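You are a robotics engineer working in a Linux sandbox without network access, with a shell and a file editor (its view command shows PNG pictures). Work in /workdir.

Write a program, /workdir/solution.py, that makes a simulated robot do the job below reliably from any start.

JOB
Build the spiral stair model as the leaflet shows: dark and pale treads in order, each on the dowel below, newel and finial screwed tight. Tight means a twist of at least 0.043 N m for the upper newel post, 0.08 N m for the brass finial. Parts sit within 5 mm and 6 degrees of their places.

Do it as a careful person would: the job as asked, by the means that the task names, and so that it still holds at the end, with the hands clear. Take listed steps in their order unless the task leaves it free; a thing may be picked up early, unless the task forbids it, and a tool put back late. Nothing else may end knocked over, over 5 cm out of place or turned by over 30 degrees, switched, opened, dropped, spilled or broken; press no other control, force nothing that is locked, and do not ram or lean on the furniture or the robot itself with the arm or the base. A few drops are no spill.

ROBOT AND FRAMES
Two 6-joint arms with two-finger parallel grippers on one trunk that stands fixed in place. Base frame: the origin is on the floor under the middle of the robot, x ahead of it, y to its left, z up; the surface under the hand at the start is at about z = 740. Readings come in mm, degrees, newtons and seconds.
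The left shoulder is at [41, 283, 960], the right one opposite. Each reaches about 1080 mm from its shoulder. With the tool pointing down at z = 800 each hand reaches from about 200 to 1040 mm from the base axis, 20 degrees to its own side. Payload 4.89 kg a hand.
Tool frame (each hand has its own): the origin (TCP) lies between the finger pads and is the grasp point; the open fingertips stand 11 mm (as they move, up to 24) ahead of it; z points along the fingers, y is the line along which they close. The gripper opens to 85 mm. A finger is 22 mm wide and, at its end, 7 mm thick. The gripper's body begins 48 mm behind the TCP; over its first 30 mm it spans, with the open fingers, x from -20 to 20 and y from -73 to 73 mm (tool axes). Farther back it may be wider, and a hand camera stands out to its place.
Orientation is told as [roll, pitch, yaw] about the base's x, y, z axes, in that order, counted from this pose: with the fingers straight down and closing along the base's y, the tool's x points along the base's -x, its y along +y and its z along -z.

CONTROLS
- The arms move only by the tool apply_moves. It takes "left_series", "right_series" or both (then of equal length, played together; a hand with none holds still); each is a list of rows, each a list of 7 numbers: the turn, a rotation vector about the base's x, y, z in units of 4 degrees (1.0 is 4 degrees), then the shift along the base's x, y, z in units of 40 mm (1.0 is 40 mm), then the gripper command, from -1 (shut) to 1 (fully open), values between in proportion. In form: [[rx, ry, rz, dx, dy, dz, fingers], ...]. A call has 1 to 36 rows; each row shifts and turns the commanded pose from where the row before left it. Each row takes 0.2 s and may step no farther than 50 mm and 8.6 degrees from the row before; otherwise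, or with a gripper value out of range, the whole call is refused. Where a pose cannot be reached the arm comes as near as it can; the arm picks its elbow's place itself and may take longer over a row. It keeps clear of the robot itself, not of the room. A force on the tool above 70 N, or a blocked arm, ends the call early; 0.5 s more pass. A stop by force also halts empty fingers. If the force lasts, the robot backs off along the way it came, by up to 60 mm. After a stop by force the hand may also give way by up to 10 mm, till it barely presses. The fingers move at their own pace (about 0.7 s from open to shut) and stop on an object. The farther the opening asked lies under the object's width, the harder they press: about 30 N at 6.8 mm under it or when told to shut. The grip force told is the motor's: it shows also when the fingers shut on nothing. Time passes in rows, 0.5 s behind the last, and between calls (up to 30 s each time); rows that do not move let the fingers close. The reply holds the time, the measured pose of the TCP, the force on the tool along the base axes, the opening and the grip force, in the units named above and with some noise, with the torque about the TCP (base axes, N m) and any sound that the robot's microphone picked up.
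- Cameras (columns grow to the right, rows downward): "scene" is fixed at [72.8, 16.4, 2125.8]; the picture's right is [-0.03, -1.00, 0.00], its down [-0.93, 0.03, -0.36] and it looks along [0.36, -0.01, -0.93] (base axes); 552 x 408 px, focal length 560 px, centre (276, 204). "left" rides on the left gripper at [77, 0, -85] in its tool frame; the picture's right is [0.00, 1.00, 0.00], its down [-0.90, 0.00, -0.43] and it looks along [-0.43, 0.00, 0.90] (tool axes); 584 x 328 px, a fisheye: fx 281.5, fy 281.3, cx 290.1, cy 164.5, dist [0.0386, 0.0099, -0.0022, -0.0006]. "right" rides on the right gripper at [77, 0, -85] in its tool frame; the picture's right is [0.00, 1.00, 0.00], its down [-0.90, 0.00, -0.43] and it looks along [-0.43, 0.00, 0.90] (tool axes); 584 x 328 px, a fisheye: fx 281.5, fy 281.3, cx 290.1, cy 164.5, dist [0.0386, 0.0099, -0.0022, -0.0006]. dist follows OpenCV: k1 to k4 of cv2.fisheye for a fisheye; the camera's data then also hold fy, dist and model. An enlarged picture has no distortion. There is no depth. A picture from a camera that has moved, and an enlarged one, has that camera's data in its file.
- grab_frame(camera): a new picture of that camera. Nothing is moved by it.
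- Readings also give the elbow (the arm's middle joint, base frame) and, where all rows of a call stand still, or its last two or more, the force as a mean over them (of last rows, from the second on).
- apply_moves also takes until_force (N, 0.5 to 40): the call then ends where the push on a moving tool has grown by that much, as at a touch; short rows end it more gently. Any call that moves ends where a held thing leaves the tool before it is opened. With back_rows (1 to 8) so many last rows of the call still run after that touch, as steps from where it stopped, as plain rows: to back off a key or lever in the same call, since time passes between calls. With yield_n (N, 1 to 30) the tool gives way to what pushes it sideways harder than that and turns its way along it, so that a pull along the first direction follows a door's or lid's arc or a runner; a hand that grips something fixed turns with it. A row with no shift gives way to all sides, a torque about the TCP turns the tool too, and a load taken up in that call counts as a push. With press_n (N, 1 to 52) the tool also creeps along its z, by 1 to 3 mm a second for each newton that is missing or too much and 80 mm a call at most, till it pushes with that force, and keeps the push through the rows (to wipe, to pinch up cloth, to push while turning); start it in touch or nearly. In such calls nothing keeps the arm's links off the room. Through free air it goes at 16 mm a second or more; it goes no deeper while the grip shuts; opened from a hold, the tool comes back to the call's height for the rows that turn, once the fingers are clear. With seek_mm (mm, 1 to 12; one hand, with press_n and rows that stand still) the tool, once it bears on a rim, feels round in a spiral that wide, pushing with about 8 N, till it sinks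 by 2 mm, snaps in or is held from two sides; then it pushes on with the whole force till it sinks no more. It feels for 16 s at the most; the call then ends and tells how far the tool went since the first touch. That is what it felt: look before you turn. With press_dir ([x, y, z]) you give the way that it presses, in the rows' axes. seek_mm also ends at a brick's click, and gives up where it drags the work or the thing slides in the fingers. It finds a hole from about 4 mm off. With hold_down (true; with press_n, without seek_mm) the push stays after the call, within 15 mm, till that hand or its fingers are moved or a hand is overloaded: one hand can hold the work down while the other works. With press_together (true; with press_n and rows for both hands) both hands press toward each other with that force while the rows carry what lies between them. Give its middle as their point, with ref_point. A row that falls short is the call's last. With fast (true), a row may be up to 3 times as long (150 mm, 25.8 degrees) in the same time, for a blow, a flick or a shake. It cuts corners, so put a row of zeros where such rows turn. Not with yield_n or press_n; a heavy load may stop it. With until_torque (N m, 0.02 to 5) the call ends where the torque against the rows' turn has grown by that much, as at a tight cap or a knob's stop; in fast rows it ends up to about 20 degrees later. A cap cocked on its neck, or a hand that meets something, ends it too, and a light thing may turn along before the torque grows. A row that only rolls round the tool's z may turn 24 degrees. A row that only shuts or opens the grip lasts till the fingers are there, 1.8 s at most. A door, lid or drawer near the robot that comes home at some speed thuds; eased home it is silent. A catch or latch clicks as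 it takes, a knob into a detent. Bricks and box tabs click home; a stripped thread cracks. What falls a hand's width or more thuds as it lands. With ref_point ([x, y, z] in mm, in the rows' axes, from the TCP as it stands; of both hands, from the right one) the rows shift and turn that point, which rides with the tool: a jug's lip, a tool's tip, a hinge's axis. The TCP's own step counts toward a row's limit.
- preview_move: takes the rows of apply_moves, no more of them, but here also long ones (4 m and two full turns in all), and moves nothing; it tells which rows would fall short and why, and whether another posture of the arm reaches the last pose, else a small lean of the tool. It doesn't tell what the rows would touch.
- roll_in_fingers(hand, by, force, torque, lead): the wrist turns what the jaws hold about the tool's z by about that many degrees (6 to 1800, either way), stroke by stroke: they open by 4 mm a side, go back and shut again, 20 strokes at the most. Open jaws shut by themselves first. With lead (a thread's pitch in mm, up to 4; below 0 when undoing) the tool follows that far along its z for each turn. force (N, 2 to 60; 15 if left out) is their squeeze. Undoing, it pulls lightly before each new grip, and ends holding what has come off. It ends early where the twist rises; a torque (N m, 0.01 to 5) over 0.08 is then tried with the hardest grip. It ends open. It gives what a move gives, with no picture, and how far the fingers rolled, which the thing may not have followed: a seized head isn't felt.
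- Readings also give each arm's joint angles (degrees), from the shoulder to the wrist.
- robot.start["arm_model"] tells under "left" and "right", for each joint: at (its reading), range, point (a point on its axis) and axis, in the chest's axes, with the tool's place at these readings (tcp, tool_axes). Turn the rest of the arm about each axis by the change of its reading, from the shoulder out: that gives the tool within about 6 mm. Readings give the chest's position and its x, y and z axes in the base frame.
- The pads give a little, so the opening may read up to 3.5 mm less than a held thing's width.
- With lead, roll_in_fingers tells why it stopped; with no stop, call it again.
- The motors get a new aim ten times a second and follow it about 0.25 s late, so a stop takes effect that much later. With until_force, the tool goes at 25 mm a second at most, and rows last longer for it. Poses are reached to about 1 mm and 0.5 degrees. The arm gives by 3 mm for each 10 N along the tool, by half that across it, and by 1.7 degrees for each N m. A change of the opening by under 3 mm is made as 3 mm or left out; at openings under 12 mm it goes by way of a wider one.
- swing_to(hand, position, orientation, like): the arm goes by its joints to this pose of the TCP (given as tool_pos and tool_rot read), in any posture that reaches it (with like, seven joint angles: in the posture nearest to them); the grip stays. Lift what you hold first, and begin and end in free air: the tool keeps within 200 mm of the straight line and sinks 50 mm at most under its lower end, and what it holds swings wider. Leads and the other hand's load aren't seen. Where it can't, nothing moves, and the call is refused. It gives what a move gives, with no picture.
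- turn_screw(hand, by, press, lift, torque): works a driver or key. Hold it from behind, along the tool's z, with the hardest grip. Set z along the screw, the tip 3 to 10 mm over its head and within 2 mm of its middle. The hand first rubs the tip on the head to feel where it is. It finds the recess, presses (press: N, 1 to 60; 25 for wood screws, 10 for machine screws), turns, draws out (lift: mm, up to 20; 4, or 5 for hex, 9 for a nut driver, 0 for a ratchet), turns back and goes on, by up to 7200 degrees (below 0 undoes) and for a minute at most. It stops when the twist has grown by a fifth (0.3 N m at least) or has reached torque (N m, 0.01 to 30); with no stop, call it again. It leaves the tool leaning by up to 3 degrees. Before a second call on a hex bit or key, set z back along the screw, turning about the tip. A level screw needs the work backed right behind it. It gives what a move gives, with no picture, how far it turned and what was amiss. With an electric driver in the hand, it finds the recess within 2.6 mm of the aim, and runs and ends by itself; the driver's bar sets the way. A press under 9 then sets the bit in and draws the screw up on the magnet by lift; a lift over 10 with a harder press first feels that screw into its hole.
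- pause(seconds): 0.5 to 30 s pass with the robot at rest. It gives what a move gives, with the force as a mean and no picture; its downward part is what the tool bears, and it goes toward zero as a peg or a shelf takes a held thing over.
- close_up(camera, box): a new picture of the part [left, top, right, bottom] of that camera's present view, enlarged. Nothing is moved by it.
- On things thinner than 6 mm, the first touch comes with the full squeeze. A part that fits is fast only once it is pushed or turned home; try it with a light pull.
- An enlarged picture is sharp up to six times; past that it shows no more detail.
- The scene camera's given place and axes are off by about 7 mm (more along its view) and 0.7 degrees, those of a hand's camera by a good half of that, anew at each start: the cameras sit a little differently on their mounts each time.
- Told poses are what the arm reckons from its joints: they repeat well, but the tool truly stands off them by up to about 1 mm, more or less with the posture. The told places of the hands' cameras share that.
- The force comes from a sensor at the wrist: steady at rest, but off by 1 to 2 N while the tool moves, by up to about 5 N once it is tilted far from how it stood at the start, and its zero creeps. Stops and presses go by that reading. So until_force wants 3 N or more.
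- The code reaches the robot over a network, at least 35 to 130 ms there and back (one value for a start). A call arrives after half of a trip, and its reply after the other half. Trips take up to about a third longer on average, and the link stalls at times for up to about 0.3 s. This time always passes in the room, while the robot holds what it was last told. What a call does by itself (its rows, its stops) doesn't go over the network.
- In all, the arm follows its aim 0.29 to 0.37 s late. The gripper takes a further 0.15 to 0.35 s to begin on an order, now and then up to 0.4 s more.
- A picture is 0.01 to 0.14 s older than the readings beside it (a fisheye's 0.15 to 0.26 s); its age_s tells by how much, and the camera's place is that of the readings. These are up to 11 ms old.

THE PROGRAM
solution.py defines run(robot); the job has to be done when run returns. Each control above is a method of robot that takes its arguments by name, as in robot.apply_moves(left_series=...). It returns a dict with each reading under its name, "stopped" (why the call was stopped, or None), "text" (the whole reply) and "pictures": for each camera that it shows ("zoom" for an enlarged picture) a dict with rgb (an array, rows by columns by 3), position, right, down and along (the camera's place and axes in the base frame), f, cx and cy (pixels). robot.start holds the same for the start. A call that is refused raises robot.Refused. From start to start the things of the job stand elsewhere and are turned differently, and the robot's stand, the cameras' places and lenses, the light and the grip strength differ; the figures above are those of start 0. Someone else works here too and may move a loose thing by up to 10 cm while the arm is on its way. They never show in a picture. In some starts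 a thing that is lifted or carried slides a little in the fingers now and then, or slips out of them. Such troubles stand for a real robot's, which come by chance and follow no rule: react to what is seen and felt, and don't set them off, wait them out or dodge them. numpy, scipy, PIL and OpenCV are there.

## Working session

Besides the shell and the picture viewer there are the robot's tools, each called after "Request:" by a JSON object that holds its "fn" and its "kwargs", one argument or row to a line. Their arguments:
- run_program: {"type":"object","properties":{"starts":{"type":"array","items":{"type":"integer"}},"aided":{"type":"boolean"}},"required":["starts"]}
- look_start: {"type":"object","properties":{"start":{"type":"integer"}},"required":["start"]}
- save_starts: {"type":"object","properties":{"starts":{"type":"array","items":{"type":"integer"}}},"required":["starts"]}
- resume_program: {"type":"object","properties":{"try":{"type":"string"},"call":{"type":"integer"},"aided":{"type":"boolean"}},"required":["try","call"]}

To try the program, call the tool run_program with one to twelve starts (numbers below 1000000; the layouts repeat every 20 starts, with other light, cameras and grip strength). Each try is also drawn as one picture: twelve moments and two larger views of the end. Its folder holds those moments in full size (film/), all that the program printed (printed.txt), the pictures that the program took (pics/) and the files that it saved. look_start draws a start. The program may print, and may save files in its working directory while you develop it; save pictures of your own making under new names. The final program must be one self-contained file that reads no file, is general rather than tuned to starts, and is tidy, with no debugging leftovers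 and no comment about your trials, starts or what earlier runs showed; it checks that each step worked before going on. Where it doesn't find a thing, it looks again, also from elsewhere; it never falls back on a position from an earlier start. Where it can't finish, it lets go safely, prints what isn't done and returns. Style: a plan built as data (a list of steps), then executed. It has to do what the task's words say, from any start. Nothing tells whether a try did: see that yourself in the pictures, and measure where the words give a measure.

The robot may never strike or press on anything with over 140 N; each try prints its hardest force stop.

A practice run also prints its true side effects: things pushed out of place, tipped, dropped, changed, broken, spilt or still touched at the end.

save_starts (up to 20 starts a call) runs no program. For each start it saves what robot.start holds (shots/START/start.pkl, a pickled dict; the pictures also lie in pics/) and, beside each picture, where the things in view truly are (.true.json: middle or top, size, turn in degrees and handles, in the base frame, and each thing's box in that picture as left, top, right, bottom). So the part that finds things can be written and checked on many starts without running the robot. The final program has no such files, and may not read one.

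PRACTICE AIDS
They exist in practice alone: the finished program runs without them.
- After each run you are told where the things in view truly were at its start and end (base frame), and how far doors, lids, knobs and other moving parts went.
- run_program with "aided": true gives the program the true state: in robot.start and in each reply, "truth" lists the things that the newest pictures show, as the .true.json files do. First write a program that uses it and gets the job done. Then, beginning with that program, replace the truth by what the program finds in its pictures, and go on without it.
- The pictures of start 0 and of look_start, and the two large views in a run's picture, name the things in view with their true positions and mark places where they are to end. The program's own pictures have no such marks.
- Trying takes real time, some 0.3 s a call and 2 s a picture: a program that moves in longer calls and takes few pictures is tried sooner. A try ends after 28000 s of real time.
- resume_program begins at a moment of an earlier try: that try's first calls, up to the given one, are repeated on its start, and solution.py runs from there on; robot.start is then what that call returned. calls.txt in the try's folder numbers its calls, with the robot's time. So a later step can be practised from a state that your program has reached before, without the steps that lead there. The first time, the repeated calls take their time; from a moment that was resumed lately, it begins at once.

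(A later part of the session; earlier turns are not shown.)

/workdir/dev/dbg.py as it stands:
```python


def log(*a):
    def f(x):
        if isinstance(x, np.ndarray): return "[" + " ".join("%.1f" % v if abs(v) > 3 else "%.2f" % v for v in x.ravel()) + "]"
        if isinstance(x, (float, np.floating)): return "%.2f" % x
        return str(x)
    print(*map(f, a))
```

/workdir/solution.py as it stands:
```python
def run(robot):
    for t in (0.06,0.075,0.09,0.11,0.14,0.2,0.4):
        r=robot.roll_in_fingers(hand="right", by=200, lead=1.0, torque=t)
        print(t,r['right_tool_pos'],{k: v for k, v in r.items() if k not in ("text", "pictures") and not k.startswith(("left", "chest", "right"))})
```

```bash
cd /workdir; ls dev; wc -l dev/*.py; cat dev/build.sh; cat dev/p1_geom.py
```

```text
base.py
build.sh
col.py
ctx.py
dbg.py
ld.py
m0.npy
m1.py
m2.py
m3.py
p1_geom.py
p1b_kit.py
p2_hand.py
p3_find.py
p4_cell.py
p5_job.py
raw.py
reach.py
t1.py
t_find.py
t_plan.py
x1.py
x_post.py
x_run.py
   56 dev/base.py
   20 dev/col.py
    6 dev/ctx.py
    8 dev/dbg.py
   25 dev/ld.py
   28 dev/m1.py
   31 dev/m2.py
   27 dev/m3.py
  297 dev/p1_geom.py
  139 dev/p1b_kit.py
  231 dev/p2_hand.py
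  191 dev/p3_find.py
  241 dev/p4_cell.py
  221 dev/p5_job.py
   13 dev/raw.py
   55 dev/reach.py
   13 dev/t1.py
   26 dev/t_find.py
   25 dev/t_plan.py
   11 dev/x1.py
   36 dev/x_post.py
   35 dev/x_run.py
 1735 total
cd /workdir/dev; cat p1_geom.py dbg.py p1b_kit.py p2_hand.py p3_find.py p4_cell.py p5_job.py "$@" > ../solution.py; python3 -c "import ast;ast.parse(open('/workdir/solution.py').read())"
from itertools import islice

import cv2
import numpy as np
from scipy.optimize import least_squares
from scipy.spatial.transform import Rotation


# ---------------------------------------------------------------- frames

def unit(v):
    v = np.asarray(v, float)
    return v / (np.linalg.norm(v, axis=-1, keepdims=True) + 1e-12)


def wrap(angle):
    return (angle + 180.0) % 360.0 - 180.0


def turn(axis, angle):
    return Rotation.from_euler(axis, angle, degrees=True).as_matrix()


def frame(position=(0, 0, 0), axes=None):
    pose = np.eye(4)
    pose[:3, 3] = position
    if axes is not None:
        pose[:3, :3] = axes
    return pose


def level(position, yaw):
    return frame(position, turn("z", yaw))


def nudge(six):
    """A small motion: shift in mm, then rotation vector in degrees."""
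    return frame(six[:3], Rotation.from_rotvec(six[3:6], degrees=True).as_matrix())


def shifted(pose, by):
    return frame(by) @ pose


def raised(pose, by):
    return shifted(pose, (0, 0, by))


def at_height(pose, z):
    return raised(pose, z - pose[2, 3])


def carry(pose, points):
    return np.asarray(points, float) @ pose[:3, :3].T + pose[:3, 3]


def yaw_of(pose):
    return float(np.degrees(np.arctan2(pose[1, 0], pose[0, 0])))


def tilt_of(pose):
    return float(np.degrees(np.arccos(np.clip(pose[2, 2], -1, 1))))


def difference(a, b):
    """Distance and angle between two poses."""
    return np.linalg.norm(a[:3, 3] - b[:3, 3]), np.degrees(Rotation.from_matrix(a[:3, :3].T @ b[:3, :3]).magnitude())


def grid(*axes):
    return np.stack(np.meshgrid(*axes, indexing="ij"), -1).reshape(-1, len(axes))


def polar(radius, angle, z=0.0):
    a = np.radians(angle)
    return np.stack(np.broadcast_arrays(radius * np.cos(a), radius * np.sin(a), z), -1)


inv = np.linalg.inv
DOWN = np.diag([-1.0, 1.0, -1.0])


def tool(position, yaw, lean=0.0):
    """Tool pose with the fingers down; a positive lean lifts the camera's side."""
    return frame(position, turn("z", yaw) @ turn("y", lean) @ DOWN)


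# ---------------------------------------------------------------- pictures

class View:
    """A picture and the camera that took it; mount corrects the camera's told place."""

    def __init__(self, data, mount=None):
        self.rgb = np.asarray(data["rgb"], np.float32)[..., :3]
        axes = np.array([data["right"], data["down"], data["along"]], float).T
        self.told = frame(data["position"], Rotation.from_matrix(axes).as_matrix())
        self.pose = self.told if mount is None else self.told @ mount
        self.focal = np.array([data["f"], data.get("fy", data["f"])], float)
        self.centre = np.array([data["cx"], data["cy"]], float)
        self.fisheye = np.array(data["dist"], float) if data.get("model") == "fisheye" else None
        self.size = np.array(self.rgb.shape[1::-1])
        self.smooth = cv2.GaussianBlur(self.rgb, (0, 0), 0.8)
        self.hidden = np.zeros(self.rgb.shape[:2], np.uint8)
        if self.fisheye is None:
            self.centre -= 0.5

    def bend(self, angle):
        return np.polyval(np.r_[self.fisheye[::-1], 1.0], angle * angle)

    def project(self, points, pose=None):
        p = carry(inv(self.pose if pose is None else pose), points)
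        if self.fisheye is None:
            return p[..., :2] / np.maximum(p[..., 2:], 1e-3) * self.focal + self.centre
        radius = np.linalg.norm(p[..., :2], axis=-1, keepdims=True) + 1e-9
        angle = np.minimum(np.arctan2(radius, p[..., 2:]), 1.5)
        return p[..., :2] / radius * angle * self.bend(angle) * self.focal + self.centre

    def rays(self, pixels):
        xy = (np.asarray(pixels, float) - self.centre) / self.focal
        if self.fisheye is None:
            z = np.ones_like(xy[..., :1])
        else:
            angle = bent = np.linalg.norm(xy, axis=-1, keepdims=True) + 1e-9
            for _ in range(8):
                angle = bent / self.bend(angle)
            xy, z = xy / bent * np.sin(angle), np.cos(angle)
        return unit(np.concatenate([xy, z], -1) @ self.pose[:3, :3].T)

    def on_plane(self, pixels, z):
        rays, eye = self.rays(pixels), self.pose[:3, 3]
        return eye + rays * (z - eye[2]) / rays[..., 2:]

    def inside(self, pixels, margin=2):
        return np.all((pixels >= margin) & (pixels <= self.size - 1 - margin), axis=-1)

    def hide(self, points):
        """Mark the pixels that this cluster of points covers as unusable."""
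        cv2.fillConvexPoly(self.hidden, cv2.convexHull(np.int32(np.clip(self.project(points), -8000, 8000))), 1)

    def shows(self, points):
        pixels = self.project(points)
        return self.inside(pixels, 4) & (self.sample(pixels, self.hidden) == 0)

    def sample(self, pixels, image=None):
        flat = np.asarray(pixels, np.float32).reshape(len(pixels), -1, 2)
        image = self.smooth if image is None else image
        out = cv2.remap(image, flat, None, cv2.INTER_LINEAR, borderMode=cv2.BORDER_REPLICATE)
        return out.reshape(np.shape(pixels)[:-1] + image.shape[2:])

    def scale(self, point):
        """Pixels for a millimetre at that point."""
        return self.focal[0] / np.linalg.norm(np.asarray(point) - self.pose[:3, 3])


# ---------------------------------------------------------------- models that are fitted to the edges in a picture

def along_polygon(corners, spacing):
    """Points on the sides of an anticlockwise polygon, with their directions."""
    points, directions = [], []
    for a, b in zip(corners, np.roll(corners, -1, axis=0)):
        count = max(1, int(round(np.linalg.norm(b - a) / spacing)))
        for share in (np.arange(count) + 0.5) / count:
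            points.append(a + share * (b - a))
            directions.append(unit(b - a))
    return np.array(points), np.array(directions)


def along_circle(centre, radius, count, hole=False):
    angles = np.arange(count) * 360.0 / count
    return np.asarray(centre) + polar(radius, angles), polar(1.0, angles + (-90 if hole else 90))


class Face:
    """The rims of a flat face at z = 0; the face lies to the left of each rim's direction."""

    def __init__(self, *rims):
        self.points, self.directions = (np.concatenate(part) for part in zip(*rims))

    def edges(self, view, pose):
        """Model points on edges, and the outward direction of each in the picture."""
        def image(points):
            return view.project(carry(pose, points))
        pixels = image(self.points)
        normal = unit(image(self.points + 0.1 * self.directions) - pixels)[:, ::-1] * [1, -1]
        outward = image(self.points + 0.1 * np.cross(self.directions, [0, 0, 1.0])) - pixels
        return self.points, normal * np.sign(np.sum(outward * normal, axis=1))[:, None]

    @staticmethod
    def cue(colour):
        """How much each place across an edge looks like the first end of the face's colour."""
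        face = colour[:, :4].mean(axis=1, keepdims=True)
        away = np.linalg.norm(colour - face, axis=2) / (np.linalg.norm(face, axis=2) + 20)
        before = np.maximum.accumulate(np.pad(away, ((0, 0), (6, 0)))[:, :-10], axis=1)
        return (away[:, 4:] - away[:, :-4]) / (1 + (before / 0.12) ** 2)


class Turned:
    """A brass part turned about z, known by its silhouette. profile: (radius, z) pairs going up; span: the z range to use."""

    def __init__(self, profile, span=(-1e3, 1e3)):
        self.profile = np.array([(0, profile[0][1])] + list(profile) + [(0, profile[-1][1])], float)
        self.normals = unit(np.diff(self.profile, axis=0))[:, ::-1] * [1, -1]
        self.rings = polar(self.profile[:, :1], np.arange(0, 360, 7.5), self.profile[:, 1:])
        self.span = span

    def contour(self, eye):
        """Points where the lines of sight from the eye graze the surface."""
        points = []
        for k, (a, b, (out, up)) in enumerate(zip(self.profile, self.profile[1:], self.normals)):
            if out > 0.01:
                radius, z = np.linspace(a, b, int(np.linalg.norm(b - a) / 1.2) + 3)[1:-1].T
                cosine = (radius + up / out * (z - eye[2])) / (np.hypot(*eye[:2]) + 1e-6)
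                for side in (1, -1):
                    angle = np.arctan2(eye[1], eye[0]) + side * np.arccos(np.clip(cosine, -1, 1))
                    points.append(polar(radius, np.degrees(angle), z)[np.abs(cosine) < 1])
            if k:
                ring = self.rings[k]
                facing = [np.sum((n[0] * unit(ring * [1, 1, 0]) + [0, 0, n[1]]) * (eye - ring), axis=1) > 0 for n in self.normals[k - 1:k + 1]]
                points.append(ring[facing[0] != facing[1]])
        points = np.concatenate(points)
        return points[(points[:, 2] >= self.span[0]) & (points[:, 2] <= self.span[1])]

    def mask(self, view, pose):
        mask = np.zeros(view.rgb.shape[:2], np.uint8)
        rings = np.clip(view.project(carry(pose, self.rings)), -4000, 4000)
        for a, b in zip(rings, rings[1:]):
            cv2.fillConvexPoly(mask, cv2.convexHull(np.int32(np.round(16 * np.r_[a, b]))), 1, cv2.LINE_8, 4)
        return mask.astype(np.float32)

    def edges(self, view, pose):
        soft = cv2.GaussianBlur(self.mask(view, pose), (0, 0), 1.5)
        points = self.contour(carry(inv(pose), view.pose[:3, 3]))
        pixels = view.project(carry(pose, points))
        keep = view.inside(pixels) & (view.sample(pixels, soft) < 0.8)
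        if not keep.any():
            return np.zeros((0, 3)), np.zeros((0, 2))
        slope = [view.sample(pixels[keep] - d, soft) - view.sample(pixels[keep] + d, soft) for d in np.eye(2)]
        return points[keep], unit(np.stack(slope, -1))

    @staticmethod
    def cue(colour):
        """Brass has less blue in it than anything round it."""
        blue = (colour[..., 2] + 3) / (colour[..., 1] + 8)
        return 0.4 * (blue[:, 4:] - blue[:, :-4]) * (blue[:, :-4] < 0.62)


def match_edges(view, model, pose, reach):
    """Look across each model edge, up to reach mm. Returns (points, pixels, normals) and how many were in view."""
    points, normal = model.edges(view, pose)
    if not len(points):
        return (points, normal, normal), 0
    pixels = view.project(carry(pose, points))
    span = int(np.clip(reach * view.scale(pose[:3, 3]), 2, 45)) + 3
    offsets = np.arange(-span, span + 0.1, 0.5)
    line = pixels[:, None] + offsets[:, None] * normal[:, None]
    tangent = normal[:, None, ::-1] * [1, -1]
    colour = np.mean([view.sample(line + k * tangent) for k in (-2.4, -1.2, 0, 1.2, 2.4)], axis=0)
    cue = model.cue(colour)
    change = np.linalg.norm(colour[:, 4:] - colour[:, :-4], axis=2)
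    rows, last = np.arange(len(points)), cue.shape[1] - 2
    best = np.clip(cue.argmax(axis=1), 1, last)
    for _ in range(4):
        best = np.clip(best - 1 + np.argmax([change[rows, best + k] for k in (-1, 0, 1)], axis=0), 1, last)
    a, b, c = (change[rows, best + k] for k in (-1, 0, 1))
    offset = offsets[best + 2] + 0.5 * np.clip(0.5 * (a - c) / np.minimum(a - 2 * b + c, -1e-9), -1, 1)
    seen = view.inside(line[:, 0]) & view.inside(line[:, -1]) & view.shows(carry(pose, points))
    good = seen & (cue.max(axis=1) > 0.02) & (best > 1) & (best < last)
    return (points[good], (pixels + offset[:, None] * normal)[good], normal[good]), int(seen.sum())


def misses(view, matches, pose, camera=None):
    """How far, in mm, the model's edges lie from the matched ones."""
    points, pixels, normal = matches
    return np.sum((view.project(carry(pose, points), camera) - pixels) * normal, axis=1) / view.scale(pose[:3, 3])


def fit_model(views, model, pose, slack, reaches=(3.0, 1.5, 0.7, 0.5)):
    """Refine a part's pose. slack: how far it may be off (3 x mm, 3 x degrees) in its own axes.

    Returns the pose and the share of the model's edges that the pictures confirm.
    """
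    start, six, share, slack = pose, np.zeros(6), 0.0, np.array(slack, float)
    pixel = 1 / views[0].scale(pose[:3, 3])
    for reach in reaches:
        matches, seen = zip(*(match_edges(view, model, pose, reach) for view in views))
        if sum(len(m[0]) for m in matches) < 12:
            return start, 0.0

        def errors(x):
            return np.concatenate([misses(view, m, start @ nudge(x)) for view, m in zip(views, matches)])

        grain = max(0.15 * reach, 0.35 * pixel)
        six = least_squares(lambda x: np.r_[errors(x) / np.sqrt(grain ** 2 + errors(x) ** 2 / 2), x / slack], six,
                            x_scale=np.minimum(slack, 1.0), max_nfev=15, ftol=1e-4).x
        pose = start @ nudge(six)
        share = np.sum(np.abs(errors(six)) < max(0.25, pixel)) / max(sum(seen), 36)
    return pose, float(share)
```

```bash
cd /workdir/dev; cat p1b_kit.py p2_hand.py
```

```text
# ---------------------------------------------------------------- the kit (mm, degrees)

SHADES = ("pale", "dark")
TABLE = 740.0
THICK = 16.0
PLINTH_TOP = TABLE + 24.0
LOWER_SHOULDER = PLINTH_TOP + 106.0
POST_LENGTH = 114.0
UPPER_SHOULDER = LOWER_SHOULDER + POST_LENGTH
STUD = 13.0
COLLAR_HEIGHT = 12.0
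FINIAL_RADIUS = 10.6
STEP_ANGLE = 24.0
HOLE = polar(42.0, -STEP_ANGLE / 2)
DOWEL = polar(42.0, STEP_ANGLE / 2)
DOWEL_HEIGHT = 7.0

TREAD = np.r_[polar(92.0, np.linspace(-13, 13, 5)), polar(16.0, np.arange(90, 271, 22.5))]
LANDING = np.r_[[[115, -16, 0], [115, 38, 0], [12, 38, 0]], polar(16.0, np.arange(112.5, 271, 22.5))]
PLINTH = polar(95 * np.sqrt(2), np.arange(45, 360, 90))
STAND = polar(21 * np.sqrt(2), np.arange(45, 360, 90))
LEAFLET_WIDTH, LEAFLET_DEPTH, LEAFLET_HEIGHT = 430.0, 155.0, 270.0
POST_PROFILE = [(6, -POST_LENGTH), (6, -1.2), (5.2, 0), (3, 0), (3, STUD - 1.5), (2, STUD)]
FINIAL_PROFILE = [(10.5, 0), (10.5, 13.5), (6, 15.5), (10.2, 20.3), (10.6, 25.5), (7.5, 31), (1, 34.3)]

BORE_RIMS = along_circle((0, 0, 0), 6.23, 32, True), along_circle(HOLE, 3.0, 16, True)
TREAD_FACE = Face(along_polygon(TREAD, 2.0), *BORE_RIMS)
LANDING_FACE = Face(along_polygon(LANDING, 2.0), *BORE_RIMS)
PLINTH_FACE = Face(along_polygon(PLINTH, 5.0))
COLLAR_FACE = Face(along_circle((0, 0, 0), 13.0, 64), along_circle((0, 0, 0), 6.2, 32, True))
SHOULDER_FACE = Face(along_circle((0, 0, 0), 5.15, 48))
POST_SHAPE = Turned(POST_PROFILE)
FINIAL_SHAPE = Turned(FINIAL_PROFILE)
MODELS = {"pale": TREAD_FACE, "dark": TREAD_FACE, "landing": LANDING_FACE, "collar": COLLAR_FACE,
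          "post": POST_SHAPE, "finial": FINIAL_SHAPE, "plinth": PLINTH_FACE}


def slab(outline, bottom):
    """Points all over a flat part whose top is at z = 0."""
    middle = outline.mean(0)
    rim = along_polygon(outline, 4.0)[0]
    return np.concatenate([outline, rim, rim + [0, 0, bottom]] + [middle + s * (rim[::3] - middle) for s in (0.3, 0.65)])


def rod(radius, bottom, top):
    return polar(radius, np.arange(0, 360, 45), np.linspace(bottom, top, int((top - bottom) / 5) + 2)[:, None]).reshape(-1, 3)


def leaflet_body():
    y, s = grid(np.linspace(-0.5, 0.5, 45) * (LEAFLET_WIDTH + 20), np.linspace(0, 2, 50)).T
    return np.c_[s * LEAFLET_DEPTH, y, (1 - abs(1 - s)) * LEAFLET_HEIGHT]


TREAD_BODY = np.r_[slab(TREAD, -THICK), [DOWEL + [0, 0, DOWEL_HEIGHT]]]
BODIES = {"pale": TREAD_BODY, "dark": TREAD_BODY,
          "landing": np.r_[slab(LANDING, -THICK), grid(np.linspace(38, 113, 16), [34.5], np.linspace(6, 42, 7))],
          "collar": rod(13, -COLLAR_HEIGHT, 0), "post": np.r_[rod(6, -POST_LENGTH, 0), rod(3, 0, STUD)],
          "finial": rod(FINIAL_RADIUS, 0, 34.5), "plinth": np.r_[slab(PLINTH, TABLE - PLINTH_TOP), rod(6, 0, 106), rod(3, 106, 106 + STUD)],
          "brass": rod(17, 0, 22), "stand": slab(STAND, -22), "leaflet": leaflet_body()}


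DEPTH = {kind: -body[:, 2].min() for kind, body in BODIES.items()}


class Part:
    def __init__(self, kind, pose):
        self.kind, self.pose = kind, pose

    def body(self):
        return carry(self.pose, BODIES[self.kind])

    def middle(self):
        body = self.body()
        return (body.max(0) + body.min(0)) / 2

    def upright(self):
        return tilt_of(self.pose) < 20


def lying(kind, middle, yaw):
    """A round part on its side, with its top toward yaw."""
    body = BODIES[kind]
    pose = frame([middle[0], middle[1], TABLE + body[:, 0].max()], turn("z", yaw) @ turn("y", 90))
    return Part(kind, pose @ frame([0, 0, -(body[:, 2].max() + body[:, 2].min()) / 2]))


def standing(kind, middle, yaw):
    """A part the right way up on the table."""
    body = BODIES[kind]
    return Part(kind, level([middle[0], middle[1], TABLE - body[:, 2].min()], yaw) @ frame(-(body.max(0) + body.min(0)) * [0.5, 0.5, 0]))


class Grip:
    """A way to hold a part: the tool's pose in the part's frame.

    The lowest edge of the fingertips is level with `at`, which is given in the frame `within` whose z points up.
    """

    def __init__(self, at, width, yaw, lean=0.0, within=np.eye(4)):
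        pose = tool((0, 0, 0), yaw, lean)
        lift = [0, 0, 11 * abs(np.sin(np.radians(lean)))]
        self.pose = within @ shifted(pose, np.add(at, lift) - carry(pose, (0, 0, fingertip(width))))
        self.width, self.opening, self.name = width, width + 11, (at[0], round(yaw), lean)


ROUND_YAWS = (0, 45, -45, 90, -90, 135, -135, 180)


def fitting_grips(part):
    """The grips with which a part can go on the newel, the best first.

    A tread is held by its hub, or it would jam like a drawer; the tool leans outward to clear the newel.
    """
    if not part.upright():
        return []
    if part.kind in SHADES:
        return [Grip((-9, 0, 3 - THICK), 32.5, 0, lean) for lean in (32, 15, 42, 0)]
    if part.kind == "landing":
        return [Grip((12, 11, -11), 54.0, 0, lean) for lean in (0, 12, -12)]
    depth, width, leans = {"collar": (2.5 - COLLAR_HEIGHT, 26.0, (0, 15)), "post": (-42, 12.0, (0,)),
                           "finial": (5, 2 * FINIAL_RADIUS, (0,))}[part.kind]
    return [Grip((0, 0, depth), width, yaw - yaw_of(part.pose), lean) for lean in leans for yaw in ROUND_YAWS]


def moving_grips(part):
    """The grips with which a part can be moved on the table, or stood up."""
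    leans = (0, 15, -15, 30, -30)
    if part.kind in SHADES:
        return [Grip((x, 0, 2.5 - THICK), 33 + 0.1 * x, yaw, lean) for x in (40, 10, 75) for lean in leans for yaw in (0, 180)]
    if part.kind == "landing":
        return [Grip((23, 11, -11), 54.0, yaw, lean) for lean in leans[:3] for yaw in (0, 180)]
    if part.upright():
        depth, width = {"collar": (2.5 - COLLAR_HEIGHT, 26.0), "post": (-42, 12.0), "finial": (3, 2 * FINIAL_RADIUS)}[part.kind]
        return [Grip((0, 0, depth), width, yaw - yaw_of(part.pose), lean) for lean in leans for yaw in ROUND_YAWS]
    side = frame(axes=turn("y", -90))
    ways = [(13, 180, -30), (11, 0, 60), (13, 0, 0), (13, 180, 0), (13, 180, 25), (13, 0, 25)]
    return [Grip((x, 0, 2.2 - FINIAL_RADIUS), 2 * FINIAL_RADIUS, 180 - yaw, lean, side) for x, yaw, lean in ways]


# ---------------------------------------------------------------- arms

class Trouble(Exception):
    """A step did not go as it should."""


CAMERA_AT = np.array([77.0, 0.0, -85.0])
CAMERA_LOOKS = unit([-0.4305, 0.0, 0.9026])
REAL_JOINTS = [0, 1, 3, 4, 5, 6]
WRIST_LIMIT = 173.5


def fingertip(gap):
    """How far the fingertips stand ahead of the TCP."""
    return float(np.interp(gap, [0, 20, 40, 56, 70, 85], [24.3, 24.3, 22.7, 19.9, 16.2, 11.0]))


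def gripper_boxes(gap):
    """Boxes round the gripper in the tool frame, as (low, high) corners; each has a twin at -y."""
    y, tip = gap / 2, fingertip(gap)
    return np.array([[(-11, y, tip - 40), (11, y + 7, tip)], [(-9, y + 7, tip - 42), (9, y + 14, tip - 6)],
                     [(-18, y, tip - 64), (18, y + 33, tip - 41)], [(-20, 0, -100), (20, 70, -48)],
                     [(-38, 0, -150), (38, 38, -96)], [(-53, 0, -124), (-30, 16, -81)], [(38, 0, -120), (62, 8, -96)],
                     [(61, 0, -120), (99, 14, -80)]], float)


def box_corners(box):
    return grid(*np.transpose(box))


def box_distance(points, boxes):
    outside = np.maximum(boxes[:, 0] - points[:, None], points[:, None] - boxes[:, 1])
    return float(np.linalg.norm(np.maximum(outside, 0), axis=2).min(initial=1e3))


class Arm:
    """The joint chain of one arm, in the posture with the elbow up and the wrist outward."""

    def __init__(self, model, chest):
        self.rest = np.array(model["at"], float)[REAL_JOINTS]
        self.limits = np.array(model["range"], float)[REAL_JOINTS]
        self.points = np.array(model["point"], float)[REAL_JOINTS] + chest
        self.axes = unit(np.array(model["axis"], float)[REAL_JOINTS])
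        self.tool = frame(np.array(model["tcp"]) + chest, Rotation.from_matrix(np.array(model["tool_axes"]).T).as_matrix())
        self.solved = {}

    def forward(self, joints):
        """The tool's pose, and a point and the direction of each joint's axis."""
        turns = Rotation.from_rotvec(self.axes * (joints - self.rest)[:, None], degrees=True).as_matrix()
        pose, points, axes = np.eye(4), [], []
        for point, axis, r in zip(self.points, self.axes, turns):
            points.append(carry(pose, point))
            axes.append(pose[:3, :3] @ axis)
            pose = pose @ frame(point - r @ point, r)
        return pose @ self.tool, np.array(points), np.array(axes)

    def solve(self, goal):
        """Joint angles for a tool pose, or None. The last joint's limit is left to the caller."""
        key = np.round(goal, 3).tobytes()
        if key not in self.solved:
            self.solved[key] = self.search(goal)
        return self.solved[key]

    def search(self, goal):
        joints = self.rest.copy()
        for _ in range(25):
            pose, points, axes = self.forward(joints)
            spin = Rotation.from_matrix(goal[:3, :3] @ pose[:3, :3].T)
            twist = spin.as_quat(canonical=True)
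            twist = 2 * np.arctan2(twist[:3] @ axes[5], twist[3])
            swing = (spin * Rotation.from_rotvec(-twist * axes[5])).as_rotvec()
            joints[5] = wrap(joints[5] + np.degrees(twist))
            error = np.r_[goal[:3, 3] - pose[:3, 3], 200 * swing]
            if np.linalg.norm(error) < 0.5:
                within = (joints > self.limits[:, 0] + 3) & (joints < self.limits[:, 1] - 3)
                return joints if within[:5].all() and joints[2] > 12 and 20 < joints[4] < 160 else None
            jacobian = np.r_[np.cross(axes, pose[:3, 3] - points).T, 200 * axes.T]
            step = np.degrees(np.linalg.solve(jacobian.T @ jacobian + 100 * np.eye(6), jacobian.T @ error))
            joints += step * min(1.0, 25 / (np.abs(step).max() + 1e-9))
            joints[2] = max(joints[2], 4.0)
        return None

    def reaches(self, goal, margin=0.0):
        joints = self.solve(goal)
        return joints is not None and abs(joints[5]) <= WRIST_LIMIT - margin

    def links(self, joints):
        """Capsules round the wrist and the forearm: (end, end, radius)."""
        pose, points, _ = self.forward(joints)
        elbow, forearm_end, wrist = points[2:5]
        head = carry(pose, (0, 0, -242))
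        return [(carry(pose, (0, 0, -150)), carry(pose, (0, 0, -265)), 42), (head, wrist + 25 * unit(wrist - head), 43),
                (wrist, forearm_end + 25 * unit(forearm_end - wrist), 45), (forearm_end, elbow, 50)]


class Hand:
    """One arm with its gripper and camera. While it holds a part, held is that part and hold its pose in the tool frame."""

    def __init__(self, robot, side, readings):
        self.robot, self.side, self.readings = robot, side, readings
        self.sign = 1.0 if side == "left" else -1.0
        self.arm = Arm(robot.start["arm_model"][side], np.array(robot.start["chest position"], float))
        self.lens = View(robot.start["pictures"][side])
        self.camera = inv(self.pose) @ self.lens.told
        self.mount = np.eye(4)
        self.opening = 85.0
        self.held = self.hold = None

    def read(self, name):
        return np.array(self.readings[f"{self.side}_{name}"], float)

    @property
    def pose(self):
        return frame(self.read("tool_pos"), turn("xyz", self.read("tool_rot")) @ DOWN)

    @property
    def gap(self):
        return float(self.read("finger_gap"))

    def clearance(self, pose, points, gap):
        """The least room that gripper and arm leave to the points and the table; negative where the pose is out of reach."""
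        joints = self.arm.solve(pose)
        if joints is None:
            return -1.0
        boxes, local = gripper_boxes(gap), carry(inv(pose), points)
        local[:, 1] = np.abs(local[:, 1])
        room = [box_distance(local[np.abs(local).max(axis=1) < 190], boxes)]
        room.append(min(carry(pose, box_corners(box))[:, 2].min() for box in boxes[2:]) - TABLE)
        for a, b, radius in self.arm.links(joints):
            along = np.clip((points - a) @ (b - a) / ((b - a) @ (b - a)), 0, 1)
            room.append(np.linalg.norm(points - a - along[:, None] * (b - a), axis=1).min() - radius - 8)
            room.append(min(a[2], b[2]) - radius - 8 - TABLE)
        return min(room)

    def play(self, poses, **options):
        """Send the tool through the poses, one a row. Returns why it stopped early, or None."""
        rows = []
        for before, pose in zip([self.pose] + poses, poses):
            spin = Rotation.from_matrix(pose[:3, :3] @ before[:3, :3].T).as_rotvec(degrees=True)
            shift = pose[:3, 3] - before[:3, 3]
            rows.append([float(x) for x in (*spin / 4, *shift / 40, self.opening / 42.5 - 1)])
        for first in range(0, len(rows), 36):
            self.readings.update(self.robot.apply_moves(**{f"{self.side}_series": rows[first:first + 36]}, **options))
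            if self.readings["stopped"]:
                log("stopped", self.side, self.readings["stopped"][28:100], self.pose[:3, 3], self.read("contact_force"))
                return self.readings["stopped"]
        return None

    def line(self, start, goal, step=40.0):
        """Poses along a straight line; the tool turns the way round that the last joint allows."""
        shift = goal[:3, 3] - start[:3, 3]
        a, b = self.arm.solve(start), self.arm.solve(goal)
        far = a is not None and b is not None and (np.linalg.norm(shift[:2]) > 30 or abs(b[5] - a[5]) > 10)
        roll = self.sign * (a[5] - b[5]) if far else 0.0
        rest = Rotation.from_matrix(goal[:3, :3] @ turn("z", -roll) @ start[:3, :3].T).as_rotvec(degrees=True)
        turning = np.linalg.norm(rest + roll * start[:3, 2]) + 0.3 * np.linalg.norm(rest)
        count = int(np.ceil(max(np.linalg.norm(shift) / step, turning / 7.0, 1)))
        poses = []
        for s in np.arange(1, count + 1) / count:
            axes = Rotation.from_rotvec(s * rest, degrees=True).as_matrix() @ start[:3, :3] @ turn("z", s * roll)
            pose = frame(start[:3, 3] + s * shift, axes)
            joints = self.arm.solve(pose) if far and s < 1 else None
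            if joints is not None:
                wanted = a[5] + s * (b[5] - a[5])
                wrist = wanted + wrap(joints[5] - wanted)
                pose = pose @ level((0, 0, 0), self.sign * (wrist - np.clip(wrist, -WRIST_LIMIT, WRIST_LIMIT)))
            poses.append(pose)
        return poses

    def path(self, goals, step=40.0):
        poses = [self.pose]
        for goal in goals:
            if max(difference(poses[-1], goal)) > 0.01:
                poses += self.line(poses[-1], goal, step) + [goal]
        return poses[1:]

    def move(self, *goals, step=40.0, rest=1, **options):
        poses = [self.pose]
        for pose in self.path(goals, step):
            if difference(poses[-1], pose)[1] > 8.4:
                poses += self.line(poses[-1], pose)[:-1]
            poses.append(pose)
        return self.play(poses[1:] + [poses[-1]] * rest, **options)

    def settle(self, goal, within=0.5):
        """Take out what the joints fall short."""
        for _ in range(2):
            if max(difference(self.pose, goal)) < within:
                break
            spin = Rotation.from_matrix(self.pose[:3, :3].T @ goal[:3, :3]).as_rotvec(degrees=True)
            self.move(self.pose @ nudge(0.6 * np.r_[(inv(self.pose) @ goal)[:3, 3], spin]), step=10, rest=0)

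    def feel(self):
        """The force on the tool at rest."""
        self.play([self.pose] * 3)
        return self.read("mean force")

    def jaws(self, opening):
        self.opening = float(np.clip(opening, 0, 85))
        self.play([self.pose] * 3)

    def roll(self, **options):
        self.readings.update(self.robot.roll_in_fingers(hand=self.side, **options))
        self.opening = self.gap
        log("roll", self.pose[:3, 3], self.readings["fingers rolled"], self.readings["stopped"])
        return self.readings["stopped"]

    def enlarge(self, box):
        reply = self.robot.close_up(camera=self.side, box=[int(round(x)) for x in box])
        view = View(reply["pictures"]["zoom"], self.mount)
        for box in gripper_boxes(self.gap)[:4]:
            for mirror in ([1, 1, 1], [1, -1, 1]):
                corners = box_corners(np.maximum(box, [-99, -99, -62])) * mirror
                view.hide(carry(self.pose, corners))
        return view

    def zoom(self, points, margin=1.15):
        """An enlarged picture that holds these points."""
        pixels = self.lens.project(points, self.pose @ self.camera @ self.mount)
        middle = (pixels.max(0) + pixels.min(0)) / 2
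        half = np.clip(margin * np.ptp(pixels, axis=0).max() / 2, 35, self.lens.size[1] / 2)
        middle = np.clip(middle, half, self.lens.size - half)
        return self.enlarge(np.r_[middle - half, middle + half])


def looking_at(point, distance, yaw, lean=0.0):
    """The tool pose that has the point in the middle of the hand's picture."""
    pose = tool((0, 0, 0), yaw, lean)
    return shifted(pose, np.asarray(point) - carry(pose, CAMERA_AT + distance * CAMERA_LOOKS))
```

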